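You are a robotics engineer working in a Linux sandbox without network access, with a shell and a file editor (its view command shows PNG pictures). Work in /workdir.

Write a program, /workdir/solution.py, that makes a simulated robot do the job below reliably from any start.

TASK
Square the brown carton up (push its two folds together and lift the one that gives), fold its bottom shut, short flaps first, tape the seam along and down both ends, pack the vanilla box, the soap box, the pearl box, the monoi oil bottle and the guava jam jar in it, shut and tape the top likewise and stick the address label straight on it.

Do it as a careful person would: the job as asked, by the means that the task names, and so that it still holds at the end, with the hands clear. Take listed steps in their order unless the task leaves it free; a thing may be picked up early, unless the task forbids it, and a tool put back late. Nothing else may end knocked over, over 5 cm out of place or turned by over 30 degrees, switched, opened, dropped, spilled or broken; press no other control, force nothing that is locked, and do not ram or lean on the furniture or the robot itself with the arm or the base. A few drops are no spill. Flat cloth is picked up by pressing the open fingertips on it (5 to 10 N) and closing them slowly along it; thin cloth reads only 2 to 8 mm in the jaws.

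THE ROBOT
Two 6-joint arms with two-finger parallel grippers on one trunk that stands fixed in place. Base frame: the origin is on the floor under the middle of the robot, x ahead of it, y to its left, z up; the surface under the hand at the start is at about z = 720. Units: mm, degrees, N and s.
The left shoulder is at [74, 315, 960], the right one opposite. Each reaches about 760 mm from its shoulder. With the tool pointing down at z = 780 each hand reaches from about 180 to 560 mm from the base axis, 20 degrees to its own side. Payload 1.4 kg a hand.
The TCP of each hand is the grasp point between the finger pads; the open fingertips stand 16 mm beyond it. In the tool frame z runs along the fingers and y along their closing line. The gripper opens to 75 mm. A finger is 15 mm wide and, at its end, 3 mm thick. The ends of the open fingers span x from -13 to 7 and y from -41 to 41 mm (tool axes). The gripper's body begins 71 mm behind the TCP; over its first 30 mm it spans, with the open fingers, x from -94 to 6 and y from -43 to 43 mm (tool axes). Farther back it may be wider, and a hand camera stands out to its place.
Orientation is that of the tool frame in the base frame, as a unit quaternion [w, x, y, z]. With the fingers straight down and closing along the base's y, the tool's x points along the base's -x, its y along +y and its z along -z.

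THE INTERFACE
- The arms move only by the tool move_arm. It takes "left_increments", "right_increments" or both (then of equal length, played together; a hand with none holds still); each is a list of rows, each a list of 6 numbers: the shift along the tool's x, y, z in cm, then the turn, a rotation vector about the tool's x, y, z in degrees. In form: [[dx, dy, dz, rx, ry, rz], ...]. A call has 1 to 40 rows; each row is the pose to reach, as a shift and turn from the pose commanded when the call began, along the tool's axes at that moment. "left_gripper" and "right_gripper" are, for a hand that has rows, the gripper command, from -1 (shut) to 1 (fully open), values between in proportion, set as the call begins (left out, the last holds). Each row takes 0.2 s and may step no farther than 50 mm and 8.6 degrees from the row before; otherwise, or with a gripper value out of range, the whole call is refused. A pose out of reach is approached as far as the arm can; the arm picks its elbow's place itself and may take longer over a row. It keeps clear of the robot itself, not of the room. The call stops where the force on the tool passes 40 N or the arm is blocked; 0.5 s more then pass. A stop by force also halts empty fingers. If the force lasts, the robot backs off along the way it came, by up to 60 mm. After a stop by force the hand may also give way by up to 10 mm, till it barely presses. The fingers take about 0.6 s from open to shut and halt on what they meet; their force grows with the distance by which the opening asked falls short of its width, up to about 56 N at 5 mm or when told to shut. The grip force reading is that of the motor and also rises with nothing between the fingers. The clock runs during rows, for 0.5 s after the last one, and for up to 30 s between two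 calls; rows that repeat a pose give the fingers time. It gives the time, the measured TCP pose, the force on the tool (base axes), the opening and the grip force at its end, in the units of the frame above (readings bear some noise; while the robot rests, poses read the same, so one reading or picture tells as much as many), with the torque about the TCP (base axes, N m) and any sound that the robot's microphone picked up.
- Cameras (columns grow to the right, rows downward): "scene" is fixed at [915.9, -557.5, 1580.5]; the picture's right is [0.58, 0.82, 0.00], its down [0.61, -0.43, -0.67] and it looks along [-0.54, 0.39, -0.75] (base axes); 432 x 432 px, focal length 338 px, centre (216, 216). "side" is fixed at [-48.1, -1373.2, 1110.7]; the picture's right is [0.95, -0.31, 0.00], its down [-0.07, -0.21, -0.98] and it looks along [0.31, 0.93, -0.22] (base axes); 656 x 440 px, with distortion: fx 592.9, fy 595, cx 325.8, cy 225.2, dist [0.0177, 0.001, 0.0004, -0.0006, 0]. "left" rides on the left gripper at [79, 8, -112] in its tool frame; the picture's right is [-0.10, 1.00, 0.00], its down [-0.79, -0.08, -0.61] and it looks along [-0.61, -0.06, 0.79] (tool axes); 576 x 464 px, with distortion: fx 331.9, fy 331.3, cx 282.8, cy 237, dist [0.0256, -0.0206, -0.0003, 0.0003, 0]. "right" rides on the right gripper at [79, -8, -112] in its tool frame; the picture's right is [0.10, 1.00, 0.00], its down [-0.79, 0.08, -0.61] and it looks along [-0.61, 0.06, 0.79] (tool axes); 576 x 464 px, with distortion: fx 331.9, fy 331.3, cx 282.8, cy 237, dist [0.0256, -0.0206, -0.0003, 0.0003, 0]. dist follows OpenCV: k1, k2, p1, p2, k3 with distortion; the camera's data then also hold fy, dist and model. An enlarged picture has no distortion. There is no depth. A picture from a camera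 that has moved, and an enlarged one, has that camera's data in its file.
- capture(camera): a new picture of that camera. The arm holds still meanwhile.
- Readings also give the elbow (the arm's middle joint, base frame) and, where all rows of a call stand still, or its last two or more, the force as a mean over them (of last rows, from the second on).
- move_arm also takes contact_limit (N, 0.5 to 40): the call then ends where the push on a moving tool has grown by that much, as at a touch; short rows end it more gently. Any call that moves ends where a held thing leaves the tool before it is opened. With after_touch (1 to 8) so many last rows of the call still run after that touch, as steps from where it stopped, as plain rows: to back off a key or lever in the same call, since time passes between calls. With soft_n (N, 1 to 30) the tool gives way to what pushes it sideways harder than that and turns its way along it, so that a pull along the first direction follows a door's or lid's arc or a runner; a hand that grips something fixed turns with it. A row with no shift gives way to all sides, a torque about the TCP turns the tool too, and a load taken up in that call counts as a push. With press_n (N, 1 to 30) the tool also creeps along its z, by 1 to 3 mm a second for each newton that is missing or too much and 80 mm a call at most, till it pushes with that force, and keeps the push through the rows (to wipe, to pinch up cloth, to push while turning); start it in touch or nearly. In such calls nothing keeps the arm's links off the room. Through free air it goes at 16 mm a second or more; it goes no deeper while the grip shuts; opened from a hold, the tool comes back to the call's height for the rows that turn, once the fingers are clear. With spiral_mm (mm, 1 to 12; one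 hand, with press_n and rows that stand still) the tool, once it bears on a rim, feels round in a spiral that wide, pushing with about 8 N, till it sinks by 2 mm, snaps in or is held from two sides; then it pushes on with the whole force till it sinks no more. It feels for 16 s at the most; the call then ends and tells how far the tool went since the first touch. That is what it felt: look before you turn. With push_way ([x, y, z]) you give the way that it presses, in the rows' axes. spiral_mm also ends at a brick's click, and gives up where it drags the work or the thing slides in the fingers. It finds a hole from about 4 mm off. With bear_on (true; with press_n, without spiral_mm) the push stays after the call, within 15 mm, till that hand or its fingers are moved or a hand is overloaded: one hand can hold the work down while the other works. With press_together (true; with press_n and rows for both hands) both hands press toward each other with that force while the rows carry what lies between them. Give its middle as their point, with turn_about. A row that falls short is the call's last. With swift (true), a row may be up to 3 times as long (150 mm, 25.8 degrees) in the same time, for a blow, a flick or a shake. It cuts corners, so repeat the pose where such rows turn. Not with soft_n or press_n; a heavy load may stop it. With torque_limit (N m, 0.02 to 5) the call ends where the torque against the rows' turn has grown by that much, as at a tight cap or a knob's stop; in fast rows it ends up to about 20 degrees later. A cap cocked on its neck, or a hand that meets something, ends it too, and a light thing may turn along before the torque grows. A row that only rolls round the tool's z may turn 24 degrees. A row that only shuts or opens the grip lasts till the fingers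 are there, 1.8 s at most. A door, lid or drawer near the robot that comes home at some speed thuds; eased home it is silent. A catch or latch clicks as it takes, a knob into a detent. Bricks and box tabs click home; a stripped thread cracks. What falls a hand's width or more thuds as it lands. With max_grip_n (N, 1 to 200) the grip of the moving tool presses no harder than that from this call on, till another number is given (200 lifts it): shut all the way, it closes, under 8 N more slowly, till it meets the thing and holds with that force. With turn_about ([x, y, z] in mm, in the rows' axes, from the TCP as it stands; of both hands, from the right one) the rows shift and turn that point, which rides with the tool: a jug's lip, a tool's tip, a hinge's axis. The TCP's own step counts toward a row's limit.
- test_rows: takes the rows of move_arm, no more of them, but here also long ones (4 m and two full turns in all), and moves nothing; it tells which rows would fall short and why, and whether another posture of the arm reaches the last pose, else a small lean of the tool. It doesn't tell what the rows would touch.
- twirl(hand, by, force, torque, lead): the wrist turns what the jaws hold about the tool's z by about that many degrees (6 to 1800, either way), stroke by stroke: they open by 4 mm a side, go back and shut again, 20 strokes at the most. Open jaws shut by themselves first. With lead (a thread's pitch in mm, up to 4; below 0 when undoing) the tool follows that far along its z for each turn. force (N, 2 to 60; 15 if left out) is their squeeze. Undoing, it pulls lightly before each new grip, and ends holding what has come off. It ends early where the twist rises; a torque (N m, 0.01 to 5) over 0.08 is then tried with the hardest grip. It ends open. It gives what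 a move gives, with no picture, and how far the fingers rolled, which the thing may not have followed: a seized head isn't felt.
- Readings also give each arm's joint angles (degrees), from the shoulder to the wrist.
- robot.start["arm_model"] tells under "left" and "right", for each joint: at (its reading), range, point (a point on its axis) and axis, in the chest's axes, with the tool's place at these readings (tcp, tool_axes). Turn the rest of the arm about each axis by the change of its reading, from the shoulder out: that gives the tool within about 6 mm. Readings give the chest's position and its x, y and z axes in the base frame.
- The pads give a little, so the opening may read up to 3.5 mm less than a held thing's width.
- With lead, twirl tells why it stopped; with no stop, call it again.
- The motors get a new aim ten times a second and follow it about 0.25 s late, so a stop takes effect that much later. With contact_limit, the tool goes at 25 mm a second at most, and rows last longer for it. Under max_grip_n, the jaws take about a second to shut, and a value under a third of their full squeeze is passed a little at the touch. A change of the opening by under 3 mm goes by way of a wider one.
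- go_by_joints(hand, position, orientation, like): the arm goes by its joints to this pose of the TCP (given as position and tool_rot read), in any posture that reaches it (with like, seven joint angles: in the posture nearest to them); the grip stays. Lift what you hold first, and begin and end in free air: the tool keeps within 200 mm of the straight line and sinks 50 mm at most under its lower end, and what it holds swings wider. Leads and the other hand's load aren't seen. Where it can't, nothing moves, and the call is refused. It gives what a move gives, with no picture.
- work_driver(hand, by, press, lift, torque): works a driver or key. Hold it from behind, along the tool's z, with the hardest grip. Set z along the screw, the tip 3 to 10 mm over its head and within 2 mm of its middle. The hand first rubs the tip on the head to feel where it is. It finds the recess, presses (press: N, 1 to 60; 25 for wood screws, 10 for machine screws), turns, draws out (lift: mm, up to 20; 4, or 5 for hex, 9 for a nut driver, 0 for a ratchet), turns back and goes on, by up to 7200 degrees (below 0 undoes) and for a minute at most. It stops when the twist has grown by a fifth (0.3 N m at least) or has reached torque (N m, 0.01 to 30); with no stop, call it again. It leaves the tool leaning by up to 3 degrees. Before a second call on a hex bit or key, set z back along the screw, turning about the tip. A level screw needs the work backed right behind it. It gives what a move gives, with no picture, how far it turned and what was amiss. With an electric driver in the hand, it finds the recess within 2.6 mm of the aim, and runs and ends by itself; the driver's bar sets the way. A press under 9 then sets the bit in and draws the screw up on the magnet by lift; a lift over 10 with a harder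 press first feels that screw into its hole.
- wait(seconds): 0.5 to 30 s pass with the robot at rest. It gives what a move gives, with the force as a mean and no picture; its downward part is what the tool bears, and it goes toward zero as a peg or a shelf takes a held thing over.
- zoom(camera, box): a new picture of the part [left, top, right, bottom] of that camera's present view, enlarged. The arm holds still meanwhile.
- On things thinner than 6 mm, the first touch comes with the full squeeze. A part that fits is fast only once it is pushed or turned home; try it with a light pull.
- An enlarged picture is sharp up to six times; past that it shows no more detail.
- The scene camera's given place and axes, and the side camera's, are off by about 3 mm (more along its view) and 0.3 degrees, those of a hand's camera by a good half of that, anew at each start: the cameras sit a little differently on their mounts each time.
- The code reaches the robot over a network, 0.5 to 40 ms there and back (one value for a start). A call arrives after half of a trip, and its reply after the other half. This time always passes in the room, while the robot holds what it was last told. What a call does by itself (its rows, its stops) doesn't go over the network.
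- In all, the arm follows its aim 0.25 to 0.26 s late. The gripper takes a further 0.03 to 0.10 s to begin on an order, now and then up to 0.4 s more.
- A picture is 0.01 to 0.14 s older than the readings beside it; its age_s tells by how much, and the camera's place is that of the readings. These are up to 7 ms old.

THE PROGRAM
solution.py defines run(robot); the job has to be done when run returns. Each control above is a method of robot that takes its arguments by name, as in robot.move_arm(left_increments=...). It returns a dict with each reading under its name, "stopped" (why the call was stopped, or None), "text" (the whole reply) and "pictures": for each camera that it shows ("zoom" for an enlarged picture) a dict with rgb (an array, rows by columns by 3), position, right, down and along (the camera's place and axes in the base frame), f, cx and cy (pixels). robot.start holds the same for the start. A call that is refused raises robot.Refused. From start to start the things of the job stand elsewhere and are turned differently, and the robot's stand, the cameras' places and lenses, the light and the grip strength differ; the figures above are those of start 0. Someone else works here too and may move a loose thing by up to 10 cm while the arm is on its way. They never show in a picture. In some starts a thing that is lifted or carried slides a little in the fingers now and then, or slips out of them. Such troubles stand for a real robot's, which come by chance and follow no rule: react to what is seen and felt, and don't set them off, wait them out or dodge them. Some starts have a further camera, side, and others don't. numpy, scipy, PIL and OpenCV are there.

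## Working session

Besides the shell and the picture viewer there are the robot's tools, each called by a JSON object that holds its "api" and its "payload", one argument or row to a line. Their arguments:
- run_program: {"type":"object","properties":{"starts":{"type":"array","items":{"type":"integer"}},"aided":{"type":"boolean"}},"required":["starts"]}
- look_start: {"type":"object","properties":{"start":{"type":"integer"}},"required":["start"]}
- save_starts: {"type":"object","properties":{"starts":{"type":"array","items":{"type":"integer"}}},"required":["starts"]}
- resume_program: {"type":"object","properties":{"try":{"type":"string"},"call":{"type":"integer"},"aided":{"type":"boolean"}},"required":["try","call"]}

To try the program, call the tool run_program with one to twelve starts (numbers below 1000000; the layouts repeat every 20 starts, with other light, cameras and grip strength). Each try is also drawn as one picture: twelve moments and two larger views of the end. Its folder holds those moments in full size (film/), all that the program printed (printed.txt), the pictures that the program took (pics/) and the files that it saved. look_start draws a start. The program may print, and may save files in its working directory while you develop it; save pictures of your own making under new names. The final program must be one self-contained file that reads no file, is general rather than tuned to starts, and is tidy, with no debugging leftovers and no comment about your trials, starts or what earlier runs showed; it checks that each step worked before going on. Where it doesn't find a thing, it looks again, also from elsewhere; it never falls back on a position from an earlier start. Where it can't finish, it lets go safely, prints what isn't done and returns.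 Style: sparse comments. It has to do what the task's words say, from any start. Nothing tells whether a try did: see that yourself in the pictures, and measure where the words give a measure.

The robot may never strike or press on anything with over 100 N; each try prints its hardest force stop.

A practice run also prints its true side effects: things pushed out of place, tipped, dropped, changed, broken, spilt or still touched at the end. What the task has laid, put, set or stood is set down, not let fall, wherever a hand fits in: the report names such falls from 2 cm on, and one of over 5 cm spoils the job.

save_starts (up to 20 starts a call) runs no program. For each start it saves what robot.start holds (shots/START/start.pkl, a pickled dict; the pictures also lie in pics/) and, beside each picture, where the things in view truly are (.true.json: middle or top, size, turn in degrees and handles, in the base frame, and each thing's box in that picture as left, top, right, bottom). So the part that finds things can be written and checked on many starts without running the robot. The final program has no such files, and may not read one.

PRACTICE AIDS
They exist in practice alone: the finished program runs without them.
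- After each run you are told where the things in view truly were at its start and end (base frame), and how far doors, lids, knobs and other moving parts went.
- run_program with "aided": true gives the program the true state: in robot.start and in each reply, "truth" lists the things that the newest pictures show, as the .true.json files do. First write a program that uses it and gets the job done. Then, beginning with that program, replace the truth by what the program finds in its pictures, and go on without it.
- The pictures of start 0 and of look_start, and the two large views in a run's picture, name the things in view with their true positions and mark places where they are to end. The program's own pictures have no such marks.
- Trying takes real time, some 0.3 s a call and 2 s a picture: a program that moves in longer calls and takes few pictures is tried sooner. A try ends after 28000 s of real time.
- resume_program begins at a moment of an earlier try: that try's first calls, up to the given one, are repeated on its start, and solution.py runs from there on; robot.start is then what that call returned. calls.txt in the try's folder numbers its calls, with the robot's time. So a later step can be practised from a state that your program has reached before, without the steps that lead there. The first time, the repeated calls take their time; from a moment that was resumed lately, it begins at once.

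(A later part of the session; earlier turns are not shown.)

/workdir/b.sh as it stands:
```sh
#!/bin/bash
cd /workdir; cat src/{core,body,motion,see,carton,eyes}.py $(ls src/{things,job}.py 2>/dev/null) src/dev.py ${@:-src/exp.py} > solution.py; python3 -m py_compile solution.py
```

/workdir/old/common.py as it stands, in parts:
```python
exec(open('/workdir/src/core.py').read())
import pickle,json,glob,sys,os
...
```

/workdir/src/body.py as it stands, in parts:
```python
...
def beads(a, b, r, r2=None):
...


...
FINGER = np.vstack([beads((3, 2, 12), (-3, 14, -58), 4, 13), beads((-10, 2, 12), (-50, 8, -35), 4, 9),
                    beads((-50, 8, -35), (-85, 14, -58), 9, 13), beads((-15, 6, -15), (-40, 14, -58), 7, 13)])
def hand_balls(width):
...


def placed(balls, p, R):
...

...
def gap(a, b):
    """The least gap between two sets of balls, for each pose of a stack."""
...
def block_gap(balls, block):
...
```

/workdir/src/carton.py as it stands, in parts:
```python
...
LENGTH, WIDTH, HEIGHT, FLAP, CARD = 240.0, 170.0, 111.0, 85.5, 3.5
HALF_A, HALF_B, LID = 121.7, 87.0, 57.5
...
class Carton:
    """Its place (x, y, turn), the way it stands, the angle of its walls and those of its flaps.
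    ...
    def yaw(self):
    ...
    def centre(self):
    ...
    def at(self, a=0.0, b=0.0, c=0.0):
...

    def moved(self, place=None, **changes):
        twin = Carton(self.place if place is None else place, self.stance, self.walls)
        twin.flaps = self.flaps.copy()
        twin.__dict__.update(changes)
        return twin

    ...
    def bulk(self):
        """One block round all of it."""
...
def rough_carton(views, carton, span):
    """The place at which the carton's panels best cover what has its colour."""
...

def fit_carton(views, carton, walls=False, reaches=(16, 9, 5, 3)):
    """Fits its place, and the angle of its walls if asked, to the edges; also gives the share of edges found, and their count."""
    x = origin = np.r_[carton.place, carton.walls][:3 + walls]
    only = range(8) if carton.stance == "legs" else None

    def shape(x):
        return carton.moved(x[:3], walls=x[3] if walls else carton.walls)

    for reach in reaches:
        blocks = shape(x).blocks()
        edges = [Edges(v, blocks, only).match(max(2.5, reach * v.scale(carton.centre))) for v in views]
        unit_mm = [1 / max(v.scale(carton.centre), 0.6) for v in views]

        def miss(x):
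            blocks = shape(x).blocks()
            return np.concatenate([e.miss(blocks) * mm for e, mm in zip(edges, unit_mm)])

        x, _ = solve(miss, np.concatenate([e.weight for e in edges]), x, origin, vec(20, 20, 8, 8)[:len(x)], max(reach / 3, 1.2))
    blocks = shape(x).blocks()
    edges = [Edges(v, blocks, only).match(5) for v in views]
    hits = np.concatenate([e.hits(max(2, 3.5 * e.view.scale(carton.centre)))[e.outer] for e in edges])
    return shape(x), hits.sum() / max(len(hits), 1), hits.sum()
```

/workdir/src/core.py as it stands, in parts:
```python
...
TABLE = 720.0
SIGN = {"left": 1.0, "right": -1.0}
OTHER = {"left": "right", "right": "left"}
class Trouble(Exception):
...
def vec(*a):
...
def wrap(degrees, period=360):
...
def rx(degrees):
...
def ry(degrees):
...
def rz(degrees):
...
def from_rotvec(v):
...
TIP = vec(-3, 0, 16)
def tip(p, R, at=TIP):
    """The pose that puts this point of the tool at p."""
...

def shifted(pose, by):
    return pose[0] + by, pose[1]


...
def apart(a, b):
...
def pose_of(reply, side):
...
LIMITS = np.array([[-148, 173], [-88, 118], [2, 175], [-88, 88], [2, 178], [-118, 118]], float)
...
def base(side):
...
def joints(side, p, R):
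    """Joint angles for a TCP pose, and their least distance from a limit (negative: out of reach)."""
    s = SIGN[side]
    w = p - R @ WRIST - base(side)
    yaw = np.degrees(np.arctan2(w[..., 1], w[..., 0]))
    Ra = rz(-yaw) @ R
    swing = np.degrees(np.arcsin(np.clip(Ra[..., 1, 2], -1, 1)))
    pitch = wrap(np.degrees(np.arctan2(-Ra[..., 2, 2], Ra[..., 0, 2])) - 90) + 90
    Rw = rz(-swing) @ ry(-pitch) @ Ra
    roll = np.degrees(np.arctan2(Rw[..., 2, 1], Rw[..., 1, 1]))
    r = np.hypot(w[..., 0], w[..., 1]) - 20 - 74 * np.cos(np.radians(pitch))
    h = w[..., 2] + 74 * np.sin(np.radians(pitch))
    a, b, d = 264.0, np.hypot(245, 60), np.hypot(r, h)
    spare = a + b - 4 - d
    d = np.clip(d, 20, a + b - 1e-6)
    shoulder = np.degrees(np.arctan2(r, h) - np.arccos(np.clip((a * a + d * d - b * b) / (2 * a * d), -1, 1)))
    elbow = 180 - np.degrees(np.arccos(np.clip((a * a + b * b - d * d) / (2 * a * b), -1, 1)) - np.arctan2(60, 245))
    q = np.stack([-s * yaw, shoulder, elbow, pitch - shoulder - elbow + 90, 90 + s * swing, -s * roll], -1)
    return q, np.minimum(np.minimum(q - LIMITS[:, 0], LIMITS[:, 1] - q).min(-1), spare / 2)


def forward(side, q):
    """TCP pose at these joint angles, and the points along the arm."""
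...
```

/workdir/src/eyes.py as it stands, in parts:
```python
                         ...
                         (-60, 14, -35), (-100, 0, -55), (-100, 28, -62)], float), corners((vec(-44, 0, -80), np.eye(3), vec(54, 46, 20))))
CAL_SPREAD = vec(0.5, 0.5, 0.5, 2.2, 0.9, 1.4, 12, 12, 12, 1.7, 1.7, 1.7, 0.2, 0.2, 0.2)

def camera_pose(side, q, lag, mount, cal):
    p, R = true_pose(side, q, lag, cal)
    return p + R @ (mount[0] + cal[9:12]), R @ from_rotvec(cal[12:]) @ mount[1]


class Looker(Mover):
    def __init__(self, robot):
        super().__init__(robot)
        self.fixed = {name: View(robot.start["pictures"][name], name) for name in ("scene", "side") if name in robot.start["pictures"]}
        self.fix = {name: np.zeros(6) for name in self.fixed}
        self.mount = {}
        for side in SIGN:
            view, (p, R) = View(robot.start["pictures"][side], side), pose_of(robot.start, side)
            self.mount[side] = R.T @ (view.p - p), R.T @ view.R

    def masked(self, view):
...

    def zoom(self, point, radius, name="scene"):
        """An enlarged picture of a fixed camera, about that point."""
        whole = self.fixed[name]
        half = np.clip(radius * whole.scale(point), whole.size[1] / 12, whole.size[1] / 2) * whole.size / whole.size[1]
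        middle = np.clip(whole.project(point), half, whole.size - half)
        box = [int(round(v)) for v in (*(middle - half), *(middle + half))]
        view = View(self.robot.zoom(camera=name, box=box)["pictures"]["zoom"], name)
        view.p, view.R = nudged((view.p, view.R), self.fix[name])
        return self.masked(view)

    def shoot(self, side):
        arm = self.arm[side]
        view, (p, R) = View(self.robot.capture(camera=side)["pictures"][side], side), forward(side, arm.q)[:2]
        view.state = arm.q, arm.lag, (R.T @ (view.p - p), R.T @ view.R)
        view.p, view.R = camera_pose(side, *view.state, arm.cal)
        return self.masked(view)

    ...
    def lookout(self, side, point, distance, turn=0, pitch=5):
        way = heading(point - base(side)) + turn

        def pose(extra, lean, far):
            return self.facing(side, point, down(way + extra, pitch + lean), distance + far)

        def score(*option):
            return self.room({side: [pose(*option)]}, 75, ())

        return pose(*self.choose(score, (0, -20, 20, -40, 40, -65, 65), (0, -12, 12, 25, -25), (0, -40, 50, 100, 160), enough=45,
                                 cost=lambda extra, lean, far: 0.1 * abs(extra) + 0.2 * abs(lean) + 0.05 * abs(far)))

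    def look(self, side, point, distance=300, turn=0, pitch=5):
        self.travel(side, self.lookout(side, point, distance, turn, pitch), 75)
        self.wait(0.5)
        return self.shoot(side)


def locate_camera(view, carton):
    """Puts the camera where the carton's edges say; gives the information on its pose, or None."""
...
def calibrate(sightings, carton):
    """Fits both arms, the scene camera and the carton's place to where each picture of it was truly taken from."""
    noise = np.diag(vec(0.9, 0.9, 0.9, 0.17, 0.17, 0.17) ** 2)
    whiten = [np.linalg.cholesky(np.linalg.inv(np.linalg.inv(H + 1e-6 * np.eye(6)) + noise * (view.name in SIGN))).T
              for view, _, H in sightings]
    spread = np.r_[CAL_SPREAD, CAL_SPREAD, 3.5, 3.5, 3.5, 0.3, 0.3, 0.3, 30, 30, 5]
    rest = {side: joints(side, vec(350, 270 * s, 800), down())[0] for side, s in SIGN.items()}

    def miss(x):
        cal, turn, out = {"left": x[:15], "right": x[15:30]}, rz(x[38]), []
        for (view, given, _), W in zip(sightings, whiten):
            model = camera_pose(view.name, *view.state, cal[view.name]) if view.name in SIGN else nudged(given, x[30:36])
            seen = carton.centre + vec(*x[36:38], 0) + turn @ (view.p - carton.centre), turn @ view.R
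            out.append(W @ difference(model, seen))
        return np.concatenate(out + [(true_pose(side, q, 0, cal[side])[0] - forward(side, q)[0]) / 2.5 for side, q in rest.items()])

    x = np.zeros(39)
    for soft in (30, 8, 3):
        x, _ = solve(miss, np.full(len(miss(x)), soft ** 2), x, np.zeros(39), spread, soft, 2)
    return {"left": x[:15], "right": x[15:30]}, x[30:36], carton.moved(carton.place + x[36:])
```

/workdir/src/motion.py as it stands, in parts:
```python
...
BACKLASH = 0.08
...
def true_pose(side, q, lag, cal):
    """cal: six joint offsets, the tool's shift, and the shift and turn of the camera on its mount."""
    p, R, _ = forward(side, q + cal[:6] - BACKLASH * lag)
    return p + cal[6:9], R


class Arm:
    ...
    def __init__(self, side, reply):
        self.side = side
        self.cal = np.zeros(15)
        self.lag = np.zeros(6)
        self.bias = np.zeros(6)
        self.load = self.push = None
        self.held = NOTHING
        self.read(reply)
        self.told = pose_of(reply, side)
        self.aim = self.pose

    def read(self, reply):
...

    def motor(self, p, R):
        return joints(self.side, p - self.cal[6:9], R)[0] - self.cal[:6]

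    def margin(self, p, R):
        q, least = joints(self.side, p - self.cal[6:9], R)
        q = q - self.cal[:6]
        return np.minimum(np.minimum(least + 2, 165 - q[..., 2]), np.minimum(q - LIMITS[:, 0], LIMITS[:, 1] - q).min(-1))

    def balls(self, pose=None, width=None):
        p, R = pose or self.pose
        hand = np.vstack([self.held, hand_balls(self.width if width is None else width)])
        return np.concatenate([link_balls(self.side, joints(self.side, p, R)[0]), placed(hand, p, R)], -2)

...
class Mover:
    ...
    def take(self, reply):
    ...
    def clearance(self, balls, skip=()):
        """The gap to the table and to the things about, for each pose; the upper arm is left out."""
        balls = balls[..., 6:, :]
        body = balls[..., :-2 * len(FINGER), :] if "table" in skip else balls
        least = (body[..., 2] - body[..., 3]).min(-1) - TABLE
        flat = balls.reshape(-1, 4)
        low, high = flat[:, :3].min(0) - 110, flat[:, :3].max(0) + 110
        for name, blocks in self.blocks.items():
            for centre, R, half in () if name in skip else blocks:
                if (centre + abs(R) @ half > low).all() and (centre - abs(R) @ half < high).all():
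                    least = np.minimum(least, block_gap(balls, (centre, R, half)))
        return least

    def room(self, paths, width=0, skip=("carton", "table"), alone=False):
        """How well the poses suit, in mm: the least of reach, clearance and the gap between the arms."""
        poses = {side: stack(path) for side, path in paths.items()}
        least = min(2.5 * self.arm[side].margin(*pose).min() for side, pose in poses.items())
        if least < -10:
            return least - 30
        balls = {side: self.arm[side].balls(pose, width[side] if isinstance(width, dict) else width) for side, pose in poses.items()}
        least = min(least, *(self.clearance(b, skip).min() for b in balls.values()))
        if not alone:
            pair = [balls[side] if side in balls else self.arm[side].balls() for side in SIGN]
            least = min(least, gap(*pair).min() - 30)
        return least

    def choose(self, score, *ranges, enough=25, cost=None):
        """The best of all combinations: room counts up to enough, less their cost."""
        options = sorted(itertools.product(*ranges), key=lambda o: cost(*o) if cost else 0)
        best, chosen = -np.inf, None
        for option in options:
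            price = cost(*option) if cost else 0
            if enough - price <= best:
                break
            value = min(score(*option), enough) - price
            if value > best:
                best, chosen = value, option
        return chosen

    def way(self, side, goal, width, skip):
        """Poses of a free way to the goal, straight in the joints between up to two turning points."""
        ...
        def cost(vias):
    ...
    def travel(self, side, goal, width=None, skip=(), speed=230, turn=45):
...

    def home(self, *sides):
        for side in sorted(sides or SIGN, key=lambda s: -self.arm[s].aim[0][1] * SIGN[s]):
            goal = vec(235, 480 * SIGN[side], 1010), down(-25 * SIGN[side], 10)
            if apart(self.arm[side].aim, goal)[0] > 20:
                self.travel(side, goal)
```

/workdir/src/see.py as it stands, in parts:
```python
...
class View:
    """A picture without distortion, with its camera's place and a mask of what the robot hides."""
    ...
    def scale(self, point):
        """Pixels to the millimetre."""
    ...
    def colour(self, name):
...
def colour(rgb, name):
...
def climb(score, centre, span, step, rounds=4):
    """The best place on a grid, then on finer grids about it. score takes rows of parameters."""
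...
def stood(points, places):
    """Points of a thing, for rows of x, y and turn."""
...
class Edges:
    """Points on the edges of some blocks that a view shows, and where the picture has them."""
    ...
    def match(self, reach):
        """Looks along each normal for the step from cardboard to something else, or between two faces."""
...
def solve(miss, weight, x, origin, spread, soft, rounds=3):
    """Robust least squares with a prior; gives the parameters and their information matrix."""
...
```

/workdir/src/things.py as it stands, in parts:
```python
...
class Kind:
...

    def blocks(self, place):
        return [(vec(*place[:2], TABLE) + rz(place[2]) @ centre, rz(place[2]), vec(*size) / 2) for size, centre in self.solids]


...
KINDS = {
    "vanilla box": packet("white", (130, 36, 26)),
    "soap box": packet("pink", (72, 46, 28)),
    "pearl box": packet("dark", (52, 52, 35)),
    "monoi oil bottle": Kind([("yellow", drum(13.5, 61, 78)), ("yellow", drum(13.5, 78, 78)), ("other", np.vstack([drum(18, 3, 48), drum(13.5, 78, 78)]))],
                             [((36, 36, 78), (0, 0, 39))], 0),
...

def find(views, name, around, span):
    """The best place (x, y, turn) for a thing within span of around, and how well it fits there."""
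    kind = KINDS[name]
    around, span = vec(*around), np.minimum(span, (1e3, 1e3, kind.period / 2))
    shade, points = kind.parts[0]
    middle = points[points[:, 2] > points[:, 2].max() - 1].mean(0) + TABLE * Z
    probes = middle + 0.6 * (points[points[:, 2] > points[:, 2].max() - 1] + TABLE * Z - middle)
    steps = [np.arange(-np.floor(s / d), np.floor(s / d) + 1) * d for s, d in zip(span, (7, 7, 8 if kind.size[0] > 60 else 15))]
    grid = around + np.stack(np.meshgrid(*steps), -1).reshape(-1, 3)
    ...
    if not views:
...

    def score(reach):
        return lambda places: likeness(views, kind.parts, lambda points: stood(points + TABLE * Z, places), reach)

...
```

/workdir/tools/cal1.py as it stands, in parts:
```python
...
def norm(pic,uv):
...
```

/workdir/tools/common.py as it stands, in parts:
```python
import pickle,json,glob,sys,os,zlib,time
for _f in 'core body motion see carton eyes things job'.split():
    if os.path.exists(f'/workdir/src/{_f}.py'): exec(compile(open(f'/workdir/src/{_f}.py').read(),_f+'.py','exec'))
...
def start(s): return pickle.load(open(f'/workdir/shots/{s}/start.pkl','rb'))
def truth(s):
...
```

```bash
cd /workdir && python3 - <<'EOF'
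def sub(f,*pairs):
    s=open(f).read()
    for a,b in pairs:
        assert a in s,(f,a)
        s=s.replace(a,b)
    open(f,'w').write(s)
sub('src/motion.py',
('''    """cal: six joint offsets, the tool's shift, and the shift and turn of the camera on its mount."""
    p, R, _ = forward(side, q + cal[:6] - BACKLASH * lag)
    return p + cal[6:9], R
''','''    """cal: six joint offsets, the shift and tilt of the arm's base, and the shift and turn of the camera on its mount."""
    p, R, _ = forward(side, q + cal[:6] - BACKLASH * lag)
    tilt = rx(cal[9]) @ ry(cal[10])
    return (p - base(side)) @ tilt.T + base(side) + cal[6:9], tilt @ R
'''),
("self.cal = np.zeros(15)","self.cal = np.zeros(17)"),
('''    def motor(self, p, R):
        return joints(self.side, p - self.cal[6:9], R)[0] - self.cal[:6]

    def margin(self, p, R):
        q, least = joints(self.side, p - self.cal[6:9], R)
        q = q - self.cal[:6]
        return np.minimum(np.minimum(least + 2, 165 - q[..., 2]), np.minimum(q - LIMITS[:, 0], LIMITS[:, 1] - q).min(-1))
''','''    def joints(self, p, R):
        tilt = rx(self.cal[9]) @ ry(self.cal[10])
        q, spare = joints(self.side, (p - base(self.side) - self.cal[6:9]) @ tilt + base(self.side), tilt.T @ R)
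        return q - self.cal[:6], spare

    def motor(self, p, R):
        return self.joints(p, R)[0]

    def margin(self, p, R):
        """The least distance from a limit, in degrees; negative out of reach."""
        q, spare = self.joints(p, R)
        return np.minimum(spare / 2, np.minimum(q - LIMITS[:, 0], LIMITS[:, 1] - q).min(-1))
'''),
('''        """The gap to the table and to the things about, for each pose; the upper arm is left out."""
        balls = balls[..., 6:, :]
        body = balls[..., :-2 * len(FINGER), :] if "table" in skip else balls
        least = (body[..., 2] - body[..., 3]).min(-1) - TABLE
        flat = balls.reshape(-1, 4)
''','''        """An arm's gap to the table and to the things about, for each pose; the upper arm is left out."""
        balls = balls[..., 6:, :]
        body = balls[..., :-2 * len(FINGER) - len(self.left.held) - len(self.right.held), :] if "table" in skip else balls
        return np.minimum((body[..., 2] - body[..., 3]).min(-1) - TABLE, self.distance(balls, skip))

    def distance(self, balls, skip=()):
        least, flat = np.full(balls.shape[:-2], 100.0), balls.reshape(-1, 4)
'''),
("hand = np.vstack([self.held, hand_balls(self.width if width is None else width)])","hand = np.vstack([hand_balls(self.width if width is None else width), self.held])"),
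('''    def room(self, paths, width=0, skip=("carton", "table"), alone=False):''','''    def room(self, paths, width=0, skip=("carton", "table"), alone=False, also=()):'''),
('''        least = min(least, *(self.clearance(b, skip).min() for b in balls.values()))
''','''        for some in balls.values():
            least = min(least, self.clearance(some, skip).min(), *(block_gap(some[:, 6:], block).min() for block in also))
'''),
('''        """The best of all combinations: room counts up to enough, less their cost."""''','''        """The best of all combinations, and its room: room counts up to enough, less their cost."""'''),
('''            value = min(score(*option), enough) - price
            if value > best:
                best, chosen = value, option
''','''            room = score(*option)
            if min(room, enough) - price > best:
                best, chosen = min(room, enough) - price, (option, room)
'''),
('''    def home(self, *sides):''','''    def arrive(self, goals, width=None):
        """Brings one hand or both to their goals, with the other arm out of the way."""
        def clear(side):
            return gap(self.arm[side].balls(goals[side], width), self.arm[OTHER[side]].balls())

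        order = sorted(goals, key=clear, reverse=True)
        if clear(order[0]) < 90:
            self.home(OTHER[order[0]])
        for side in order:
            self.travel(side, goals[side], width)

    def home(self, *sides):'''))
sub('src/core.py',
('''    """Joint angles for a TCP pose, and their least distance from a limit (negative: out of reach)."""''','''    """Joint angles for a TCP pose, and how much farther the arm could stretch."""'''),
("spare = a + b - 4 - d","spare = a + b - 1 - d"),
("    return q, np.minimum(np.minimum(q - LIMITS[:, 0], LIMITS[:, 1] - q).min(-1), spare / 2)","    return q, spare"),
('''def shifted(''','''def touching(p, R, normal):
    """The pose in which the shut fingertips touch, at p, a face with this normal."""
    return tip(p, R, TIP - vec(10, 3, 0) * np.tanh(6 * normal @ R))


def shifted('''))
sub('src/eyes.py',
("12, 12, 12, 1.7, 1.7, 1.7, 0.2, 0.2, 0.2)","12, 12, 12, 0.5, 0.7, 1.7, 1.7, 1.7, 0.2, 0.2, 0.2)"),
("cal[9:12]), R @ from_rotvec(cal[12:])","cal[11:14]), R @ from_rotvec(cal[14:])"),
('''        view, (p, R) = View(self.robot.capture(camera=side)["pictures"][side], side), forward(side, arm.q)[:2]
        view.state = arm.q, arm.lag, (R.T @ (view.p - p), R.T @ view.R)
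''','''        view = View(self.robot.capture(camera=side)["pictures"][side], side)
        view.state = arm.q, arm.lag, self.mount[side]
'''),
('''        self.fixed = {name: View(robot.start["pictures"][name], name) for name in ("scene", "side") if name in robot.start["pictures"]}
        self.fix = {name: np.zeros(6) for name in self.fixed}
''','''        self.scene = View(robot.start["pictures"]["scene"], "scene")
        self.scene_error = np.zeros(6)
'''),
('''    def zoom(self, point, radius, name="scene"):
        """An enlarged picture of a fixed camera, about that point."""
        whole = self.fixed[name]
''','''    def zoom(self, point, radius):
        """An enlarged picture of the scene camera, about that point."""
        whole = self.scene
'''),
('''camera=name, box=box)["pictures"]["zoom"], name)''','''camera="scene", box=box)["pictures"]["zoom"], "scene")'''),
("self.fix[name]","self.scene_error"),
('''0.05 * abs(far)))''','''0.05 * abs(far))[0])'''),
("self.room({side: [pose(*option)]}, 75, ())","self.room({side: [pose(*option)]}, 75, (), True)"),
('''        self.travel(side, self.lookout(side, point, distance, turn, pitch), 75)
        self.wait(0.5)
''','''        self.arrive({side: self.lookout(side, point, distance, turn, pitch)}, 75)
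'''),
('''{"left": x[:15], "right": x[15:30]}, rz(x[38])''','''{"left": x[:17], "right": x[17:34]}, rz(x[42])'''),
("x[30:36])\n            seen = carton.centre + vec(*x[36:38], 0)","x[34:40])\n            seen = carton.centre + vec(*x[40:42], 0)"),
("/ 2.5 for side","/ 2 for side"),
("np.zeros(39)","np.zeros(43)"),
('''{"left": x[:15], "right": x[15:30]}, x[30:36], carton.moved(carton.place + x[36:])''','''{"left": x[:17], "right": x[17:34]}, x[34:40], carton.moved(carton.place + x[40:])'''))
s=open('src/carton.py').read()
s=s[:s.index('def fit_carton')]+'''def fit_carton(views, carton, loose, reaches=(16, 9, 5, 3)):
    """Fits its place and its angles to the edges; loose is how far the walls, the upper and the lower flaps may be off.

    Also gives the share of its outline that was found, and how uncertain its place is.
    """
    x = origin = np.r_[carton.place, carton.walls, carton.flaps.ravel()]
    spread = np.r_[20, 20, 8, loose[0], np.repeat(loose[1:], 4)]
    only = range(8) if carton.stance == "upright" else None

    def shape(x):
        return carton.moved(x[:3], walls=x[3], flaps=x[4:].reshape(2, 4))

    for reach in reaches:
        blocks = shape(x).blocks()
        edges = [Edges(v, blocks, only).match(max(2.5, reach * v.scale(carton.centre))) for v in views]
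        unit_mm = [1 / max(v.scale(carton.centre), 0.6) for v in views]

        def miss(x):
            blocks = shape(x).blocks()
            return np.concatenate([e.miss(blocks) * mm for e, mm in zip(edges, unit_mm)])

        x, H = solve(miss, np.concatenate([e.weight for e in edges]), x, origin, spread, max(reach / 3, 1.2), 2)
    blocks = shape(x).blocks()
    edges = [Edges(v, blocks, only).match(5) for v in views]
    hits = np.concatenate([e.hits(max(2, 3.5 * e.view.scale(carton.centre)))[e.outer] for e in edges])
    doubt = np.sqrt(np.diag(np.linalg.inv(H + np.diag(spread ** -2.0)))[:3]) * [1, 1, 2]
    return shape(x), hits.sum() / max(len(hits), 1), doubt.max()
'''
s=s.replace('''    def moved(self,''','''    def floor(self, a, b, height):
        return self.at(a, b, TABLE + height - self.centre[2])

    def top(self, a, b, height):
        return self.at(a, b, LID + height)

    def outward(self, k):
        return rz(self.yaw + 90 * (k - 1)) @ X

    def on_flap(self, k, angle, reach, along=0.0):
        """A point in an upper flap folded by this angle, so far from its crease, and its outer normal."""
        out, t = self.outward(k), np.radians(angle)
        half, high = (HALF_A, HEIGHT / 2 - CARD) if k % 2 else (HALF_B, HEIGHT / 2)
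        point = self.centre + half * out + high * Z + reach * (np.cos(t) * Z - np.sin(t) * out) + along * np.cross(Z, out)
        return point, np.cos(t) * out + np.sin(t) * Z

    def facing(self, yaw):
        """The same standing carton, with its seam reckoned the way nearer to yaw."""
        half_turns = round((yaw - self.yaw) / 180)
        return self.moved(self.place + 180 * half_turns * Z, flaps=np.roll(self.flaps, 2 * half_turns, 1))

    def moved(self,''')
open('src/carton.py','w').write(s)
sub('src/things.py',("def find(views, name, around, span):","def find(views, name, around, span, level=TABLE):"),
("mean(0) + TABLE * Z\n","mean(0) + level * Z\n"),("- 1] + TABLE * Z - middle","- 1] + level * Z - middle"),("stood(points + TABLE * Z, places)","stood(points + level * Z, places)"),
('''    def blocks(self, place):
        return [(vec(*place[:2], TABLE)''','''    def blocks(self, place, level=TABLE):
        return [(vec(*place[:2], level)'''))
open('src/things.py','a').write('''

def table_edge(view):
    """The x of the table's near edge."""
    line = np.arange(-450, 450, 12.0)[:, None] * Y + TABLE * Z
    table = view.colour("table")

    def score(places):
        within, without = (stood(line + k * X, places) for k in (6, -6))
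        return ((view.at(table, within) - view.at(table, without)) * view.at(view.clear, without)).mean(1)

    return climb(score, (290, 0, 0), (190, 0, 0), (4, 1, 1), 2)[0][0]


def poster_foot(views, guess):
    """The place of the line on which the poster stands."""
    line = np.arange(-150, 151, 10.0)[:, None] * Y + TABLE * Z
    whites = [v.colour("white") * v.clear for v in views]
    greens = [v.colour("table") * v.clear for v in views]

    def score(places):
        sheet, before = stood(line + vec(3, 0, 6), places), stood(line - 7 * X, places)
        return sum((v.at(white, sheet) * v.at(green, before)).mean(1) for v, white, green in zip(views, whites, greens))

    place, value = climb(score, guess, (70, 0, 14), (5, 1, 2), 2)
    return place if value > 0.4 else guess - 25 * X


def poster_blocks(foot):
    """The leaning poster, and the shelf and what else stands behind it."""
    R, p = rz(foot[2]) @ ry(24), vec(*foot[:2], TABLE)
    return [(p + R @ vec(40, 0, 170), R, vec(40, 255, 170)), (p + vec(330, 0, 300), np.eye(3), vec(180, 900, 300))]
''')
EOF
cat > src/work.py <<'EOF'


# Keeping track of the carton and the things

FOUND = 0.33
STATIONS = ((340, 0, 0), (330, -55, 28), (330, 45, 20), (430, -25, -10), (300, 40, -10), (380, -30, 38), (260, -80, 10))
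RIM = np.vstack([beads(a, b, 6)[::2] for a, b in zip(*(np.roll([(-118, -83, 0), (118, -83, 0), (118, 83, 0), (-118, 83, 0)], k, 0) for k in (0, 1)))])


def offset(a, b, period=360):
    """How far two places are apart, a degree counting as 2 mm."""
    return max(np.linalg.norm((a - b)[:2]), 2 * abs(wrap(a[2] - b[2], period)) if period else 0)


class Bench(Looker):
    def __init__(self, robot):
        super().__init__(robot)
        self.carton = self.edge = None
        self.places = {}

    def note_carton(self, carton):
        self.carton = carton
        self.blocks["carton"] = [carton.bulk()]

    def note(self, name, place):
        self.places[name] = place
        self.blocks[name] = KINDS[name].blocks(place)

    def free(self, carton, edge=True):
        """How far a standing carton is from the other things and, with a little overhang, from the table's edge."""
        balls = np.vstack([placed(RIM, carton.floor(0, 0, height), rz(carton.yaw)) for height in (15, 60)])
        return min(self.distance(balls, ("carton",)), balls[:, 0].min() - self.edge + 45 if edge else 100)

    def match_carton(self, views, guess, loose, span=(130, 130, 36)):
        """The carton in these views, or None."""
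        best = fit_carton(views, guess, loose)
        if best[1] < 0.7:
            best = max(best, fit_carton(views, rough_carton(views, guess, span), loose), key=lambda fit: fit[1])
        return best[0] if best[1] > 0.55 and best[2] < 1.5 else None

    def see_carton(self, *hands, loose=(1.5, 6, 4), stay=False):
        """Finds the carton anew, if need be from elsewhere; tells how far it was from where it was thought to be."""
        guess = self.carton
        loose = (0.2, 0.2, 0.2) if guess.walls < 5 else loose
        middle = guess.bulk()[0]
        views = [self.zoom(middle, 290)] + [self.shoot(side) for side in hands]
        carton, went = self.match_carton(views, guess, loose), 0
        for turn in () if stay else (0, 35, -35):
            if carton is None:
                views = [self.look(side, middle, 430, turn, 10) for side in SIGN]
                self.home()
                carton, went = self.match_carton(views + [self.zoom(middle, 350)], guess, loose), 100
        if carton is None:
            if stay:
                return 0
            raise Trouble("the carton is not to be found")
        self.note_carton(carton)
        return max(offset(carton.place, guess.place), went)

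    def approach(self, plan, width=0, **options):
        """Takes the hands to the poses that the plan gives first, till the carton is still where the plan had it."""
        for _ in range(4):
            goals, choice = plan()
            self.arrive(goals, width)
            if self.see_carton(*goals, **options) < 18:
                return choice
        raise Trouble("the carton does not stay in its place")

    def search(self, side, names, around, span, views):
        """Notes where these things are, and looks from elsewhere for those that the views don't show."""
        stations = [(dx, turn) for turn in (0, 40, -40) for dx in (-0.45, 0.45)]
        names = list(names)
        while True:
            for name in list(names):
                place, quality = find(views, name, around, (*span, 180))
                twins = [n for n in self.places if n != name and n in self.blocks and offset(self.places[n], place, 0) < 28]
                if quality > FOUND and not twins:
                    self.note(name, place)
                    names.remove(name)
            if not names:
                return
            if not stations:
                raise Trouble("not to be found: " + ", ".join(names))
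            dx, turn = stations.pop(0)
            views = views[-1:] + [self.look(side, vec(around[0] + dx * span[0], around[1], TABLE + 30), 380, turn, 0)]

    def see_thing(self, side, name):
        """Looks for a thing from where the hand is; tells how far it was from where it was thought to be."""
        guess, view = self.places[name], self.shoot(side)
        place, quality = find([view], name, guess, (21, 21, 16))
        if quality > FOUND + 0.1:
            self.note(name, place)
            return offset(place, guess, KINDS[name].period)
        self.search(side, [name], guess, (150, 150), [view, self.zoom(vec(*guess[:2], TABLE + 30), 220)])
        return max(offset(self.places[name], guess, KINDS[name].period), apart(self.arm[side].pose, camera_pose(side, *view.state[:2], (0 * X, np.eye(3)), self.arm[side].cal))[0])

    def calibrate_arms(self):
        """Looks at the flat carton from several sides with each hand, which shows how far the readings are off."""
        for _ in range(3):
            middle = self.carton.floor(0, -85, 10)
            self.scene_error = np.zeros(6)
            views = [self.zoom(middle, 290)]
            for side, s in SIGN.items():
                views += [self.look(side, middle + 70 * s * Y * (turn < 0), far, s * turn, pitch) for far, turn, pitch in STATIONS]
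                self.home(side)
            moved = self.see_carton()
            sightings = [(view, (view.p, view.R), locate_camera(view, self.carton)) for view in views]
            sightings = [sighting for sighting in sightings if sighting[2] is not None]
            if moved < 18 and all(sum(view.name == side for view, _, _ in sightings) >= 4 for side in SIGN):
                cal, self.scene_error, carton = calibrate(sightings, self.carton)
                self.note_carton(carton)
                for side, arm in self.arm.items():
                    q = arm.motor(*arm.aim)
                    arm.cal = cal[side]
                    arm.aim = true_pose(side, q, 0, arm.cal)
                return [view for view, _, _ in sightings]
        raise Trouble("the hands' cameras do not show the carton clearly")

    def survey(self):
        self.blocks["unknown"] = [(vec(500, 0, TABLE + 40), np.eye(3), vec(400, 700, 42))]
        self.home()
        whole = self.zoom(vec(450, 0, TABLE), 3000)
        self.edge = table_edge(whole)
        self.note_carton(rough_carton([whole], Carton((self.edge + 170, 70, 0)), (110, 220, 36)))
        foot = vec(self.edge + 390, self.carton.floor(0, -60, 0)[1], 0)
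        self.blocks["poster"] = poster_blocks(foot - 25 * X)
        self.see_carton()
        self.blocks["poster"] = poster_blocks(poster_foot(self.calibrate_arms(), foot))
        for side, names, across in (("left", ["label", "guava jam jar", "monoi oil bottle", "soap box", "pearl box"], 370),
                                    ("right", ["tape gun", "vanilla box"], -400)):
            around = vec(self.edge + 210, foot[1] + across, 0)
            views = [self.look(side, around + vec(dx, 0, TABLE + 30), 400, 0, -5) for dx in (-100, 70)]
            self.home(side)
            self.search(side, names, around, (220, 260), [self.zoom(around + (TABLE + 30) * Z, 300)] + views)
        del self.blocks["unknown"]
EOF
sed -i 's/src\/{things,job}.py/src\/things.py src\/work.py src\/job.py/; s/\$(ls src\/things.py src\/work.py src\/job.py 2>\/dev\/null)/$(for f in things work fold tape pack job; do ls src\/$f.py 2>\/dev\/null; done)/' b.sh; cat b.sh
sed -i "s/'core body motion see carton eyes things job'/'core body motion see carton eyes things work fold tape pack job'/" tools/common.py
cat > src/dev.py <<'EOF'


import time, pickle, sys, zlib, traceback
np.set_printoptions(precision=1, suppress=True, linewidth=220)
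LOG = open('log.txt', 'w')
def log(*a): print(*a, file=LOG, flush=True)
STD = ('position','tool_rot','wrist_force','moment','gripper_width','finger_force','joint angles','elbow','chest','clock','allow a turn','mean force','stops so far')
TRUTH = {}
NOW = {'clock': 0, 'n': 0, 'truth': [], 'shot': 0, 'ang': {}}
VIEWS = []
def I(v): return ','.join('%d' % round(x) for x in np.ravel(v))
class Counted:
    def __init__(self, robot): self.r = robot; self.see(robot.start)
    def see(self, r):
        NOW['clock'] = r.get('clock', NOW['clock'])
        if 'truth' in r: NOW['truth'] = r['truth']
        for t in r.get('truth', []): TRUTH[t['name']] = dict(t, n=NOW['n'])
    def __getattr__(self, k):
        a = getattr(self.r, k)
        if k in ('start', 'Refused'): return a
        def f(*x, **kw):
            NOW['n'] += 1
            r = a(*x, **kw); self.see(r)
            e = [l for l in r['text'].split('\n') if l and not any(k in l.split(':')[0] for k in STD)]
            if e and k not in ('zoom', 'capture'): log('  !', r['clock'], [x[:160] for x in e])
            return r
        return f
def keep(name, obj):
    open(name + '.pkz', 'wb').write(zlib.compress(pickle.dumps(obj), 1))
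def plain(v): return dict(v.__dict__, maps={})
def changes():
    out = []
    for t in sorted(NOW['truth'], key=lambda t: t['name']):
        w = t['name'].split()
        if w[0] == 'brown' and len(w) > 2: n, v, tol = ''.join(x[0] for x in w[2:]), vec(t.get('now', 0)), 1.5
        elif 'centre' in t: n, v, tol = w[0][:4], vec(*t['centre'], t['yaw'], t['tilt']), 2.5
        else: continue
        if n not in ('lw', 'bw') and (n not in NOW['ang'] or abs(NOW['ang'][n] - v).max() > tol): NOW['ang'][n] = v; out.append(n + '=' + I(v))
    return ' '.join(out)
def hook(cls, name, after):
    old = getattr(cls, name)
    def new(self, *a, **k):
        r = old(self, *a, **k); after(self, r, a, k); return r
    setattr(cls, name, new)
def caller():
    return '/'.join(f.name for f in traceback.extract_stack()[:-1] if f.name not in ('new', 'go', 'caller', '<lambda>', 'run', 'play', '<listcomp>', '<module>', 'moved_', 'chose_', 'saw_', 'shot_'))[-34:]
def moved_(g, r, a, k):
    log('m%d t%d' % (NOW['n'], NOW['clock']), caller(), *['%s e%s F%s w%d' % (s[0], I(m.pose[0] - m.aim[0]), I(m.force), m.width) for s, m in g.arm.items() if s in k], changes())
def shot_(g, r, a, k):
    NOW['shot'] += 1; r.id = NOW['shot']
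    keep('v%03d' % r.id, (plain(r), dict(TRUTH), g.carton and g.carton.__dict__, dict(g.places), NOW['n'], caller()))
def chose_(g, r, a, k):
    if 'lookout' not in caller() and caller().count('choose') == 0: log('  choose', caller(), [I(x) if not isinstance(x, str) else x for x in r[0]], '%.0f' % r[1])
def saw_(g, r, a, k):
    c = g.carton; log('  SAW v%d' % NOW['shot'], c.stance, c.place, 'w%.0f' % c.walls, I(c.flaps[0]), I(c.flaps[1]), 'off %.0f' % r, changes())
hook(Mover, 'move', moved_); hook(Looker, 'zoom', shot_); hook(Looker, 'shoot', shot_); hook(Mover, 'choose', chose_); hook(Bench, 'see_carton', saw_)
def _spy(name, fmt):
    old = globals()[name]
    def new(*a, **k):
        r = old(*a, **k); log('  ' + name, fmt(r, a)); return r
    globals()[name] = new
_spy('fit_carton', lambda r, a: 'share %.2f doubt %.1f' % r[1:])
_spy('find', lambda r, a: '%s %s %.2f v%s' % (a[1], r[0], r[1], [getattr(v, 'id', 0) for v in a[0]]))
def play(cls, robot, steps, resume=None):
    """steps: names of methods (or (name, args)); resume: (run, index) goes on after that many steps."""
    first = 0
    if resume:
        state, NOW_, T = pickle.loads(zlib.decompress(open('/workdir/runs/%s/ck%02d.pkz' % resume, 'rb').read()))
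        NOW.update(NOW_); TRUTH.update(T); first = resume[1]
        g = cls.__new__(cls); g.__dict__.update(state); g.robot = Counted(robot); g.take(robot.start)
    else: g = cls(Counted(robot))
    try:
        for k, step in list(enumerate(steps))[first:]:
            name, *args = step if isinstance(step, tuple) else (step,)
            t = time.process_time(); log('== %d %s' % (k, name))
            name(g) if callable(name) else getattr(g, name)(*args)
            keep('ck%02d' % (k + 1), ({a: b for a, b in g.__dict__.items() if a != 'robot'}, NOW, TRUTH))
            log('== ck%02d call %d t%d cpu %.0f' % (k + 1, NOW['n'], NOW['clock'], time.process_time() - t))
    except Exception:
        log(traceback.format_exc()[-900:]); print(traceback.format_exc()[-200:])
    return g
EOF
cat > src/exp.py <<'EOF'
def run(robot):
    g=play(Bench,robot,['survey'])
    log(g.edge,g.blocks['poster'][0][0],g.places,g.left.cal,g.right.cal,g.scene_error)
EOF
./b.sh && cat > tools/fake.py <<'EOF'
"""Kinematic stand-in for the robot; the pictures are blank."""
class Fake:
    class Refused(Exception): pass
    def __init__(s,n):
        s.start=start(n);s.pose={k:pose_of(s.start,k) for k in SIGN};s.w={k:75 for k in SIGN};s.t=0;s.n=0;s.trace=[];s.hold={k:0 for k in SIGN}
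    def reply(s):
        r=dict(text='',stopped=None,clock=s.t);s.n+=1
        for k,(p,R) in s.pose.items():
            x,y,z,w=Rotation.from_matrix(R).as_quat();r.update({k+'_position':p,k+'_tool_rot':[w,x,y,z],k+'_gripper_width':max(s.w[k],s.hold[k]),k+'_wrist_force':[0,0,0]})
        return r
    def wait(s,seconds): s.t+=seconds;return s.reply()
    def move_arm(s,**a):
        for k in SIGN:
            if k+'_increments' in a:
                rows=np.array(a[k+'_increments']);p,R=s.pose[k];s.pose[k]=p+R@rows[-1,:3]*10,R@from_rotvec(rows[-1,3:])
                assert len(rows)<=40
                if k+'_gripper' in a: s.w[k]=(a[k+'_gripper']+1)*37.5
        s.t+=.2*len(rows)+.5;return s.reply()
    def capture(s,camera): s.t+=0;return dict(pictures={camera:s.start['pictures'][camera]})
    def zoom(s,camera,box): return dict(pictures={'zoom':s.start['pictures'][camera]})
EOF
cat > tools/t19.py <<'EOF'
exec(open('tools/common.py').read());exec(open('tools/fake.py').read())
E=[]
for n in range(20):
    g=Bench(Fake(n));v=g.masked(g.scene);e=table_edge(v);E.append(round(e));print(n,round(e),flat(truth(n)),poster_foot([v],vec(e+390,flat(truth(n))[1]-60,0))-[e,0,0])
g=Bench(Fake(0))
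g.see_carton=lambda *a,**k:0
import types
def sh(side): 
    v=Looker.shoot(g,side);print(side,g.arm[side].q.round(),g.arm[side].pose[0].round());return v
g.shoot=sh
try:g.survey()
except Trouble as e:print(e)
EOF
python3 tools/t19.py 2>&1 | head -36
```

```text
#!/bin/bash
cd /workdir; cat src/{core,body,motion,see,carton,eyes}.py $(for f in things work fold tape pack job; do ls src/$f.py 2>/dev/null; done) src/dev.py ${@:-src/exp.py} > solution.py; python3 -m py_compile solution.py
0 223 [405.  35.   0.] [390. -25.   0.]
1 176 [355. -15.   0.] [395. -75.  -1.]
2 224 [361. 122.  14.] [397.5  62.    0. ]
3 370 [491.   6.   3.] [379.  -54.   -4.8]
4 324 [505. -15.   0.] [395. -75.   0.]
5 218 [425.  64.   1.] [370.   4.   7.]
6 272 [456.  64.   2.] [395.   4.   9.]
7 318 [508.8 109.7   3.4] [372.5  49.7  -1. ]
8 368 [493.  56.   2.] [364.6  -4.   -8. ]
9 214 [396. 164.  23.] [417.5 104.    2. ]
10 319 [505.  35.   0.] [407.5 -25.   -1. ]
11 210 [377.  29.  -4.] [352.5 -31.   -3. ]
12 310 [526. 164.   4.] [365. 104.   0.]
13 263 [489. 162.  -2.] [387.5 102.   -2. ]
14 222 [405. 135.   0.] [365.  75.   0.]
15 214 [347. 112.   8.] [352.5  52.   -4. ]
16 265 [419.  83.  15.] [410.   23.   -5.5]
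17 278 [455.  85.   0.] [397.5  25.    0. ]
18 232 [417. 116. -21.] [365.  56.   0.]
19 324 [520. 117.  10.] [385.  57.   7.]
left [46. 31. 78. 59. 91. -0.] [349.   2. 921.]
left [ 19.  24.  97.  51.  62. -75.] [415. 137. 887.]
left [ 58.  31.  83.  55. 107.  55.] [298. -51. 900.]
left [ 28.   7.  94.  68.  80. -37.] [341. 150. 990.]
left [ 52.  37.  76.  55. 101.  45.] [334. -50. 884.]
left [  9.  -4. 133.  29.  57. -56.] [339. 196. 888.]
left [ 35.  35.  76.  65.  82. -66.] [414.  72. 898.]
right [36. 39. 72. 69. 91.  0.] [382. -73. 896.]
right [  1.  12. 113.  49.  62. -80.] [ 385. -252.  886.]
right [ 50.  15. 105.  49. 108.  58.] [301. -39. 901.]
right [ 11.  -7. 108.  68.  80. -40.] [ 309. -247.  990.]
right [35. 35. 78. 65. 92. 40.] [369. -54. 895.]
right [-14. -14. 142.  38.  54. -67.] [ 298. -292.  886.]
right [ 20.  26.  91.  64.  81. -88.] [ 421. -186.  898.]
left [46. 31. 78. 59. 91. -0.] [349.   2. 921.]
left [ 19.  24.  97.  51.  62. -75.] [415. 137. 887.]
```

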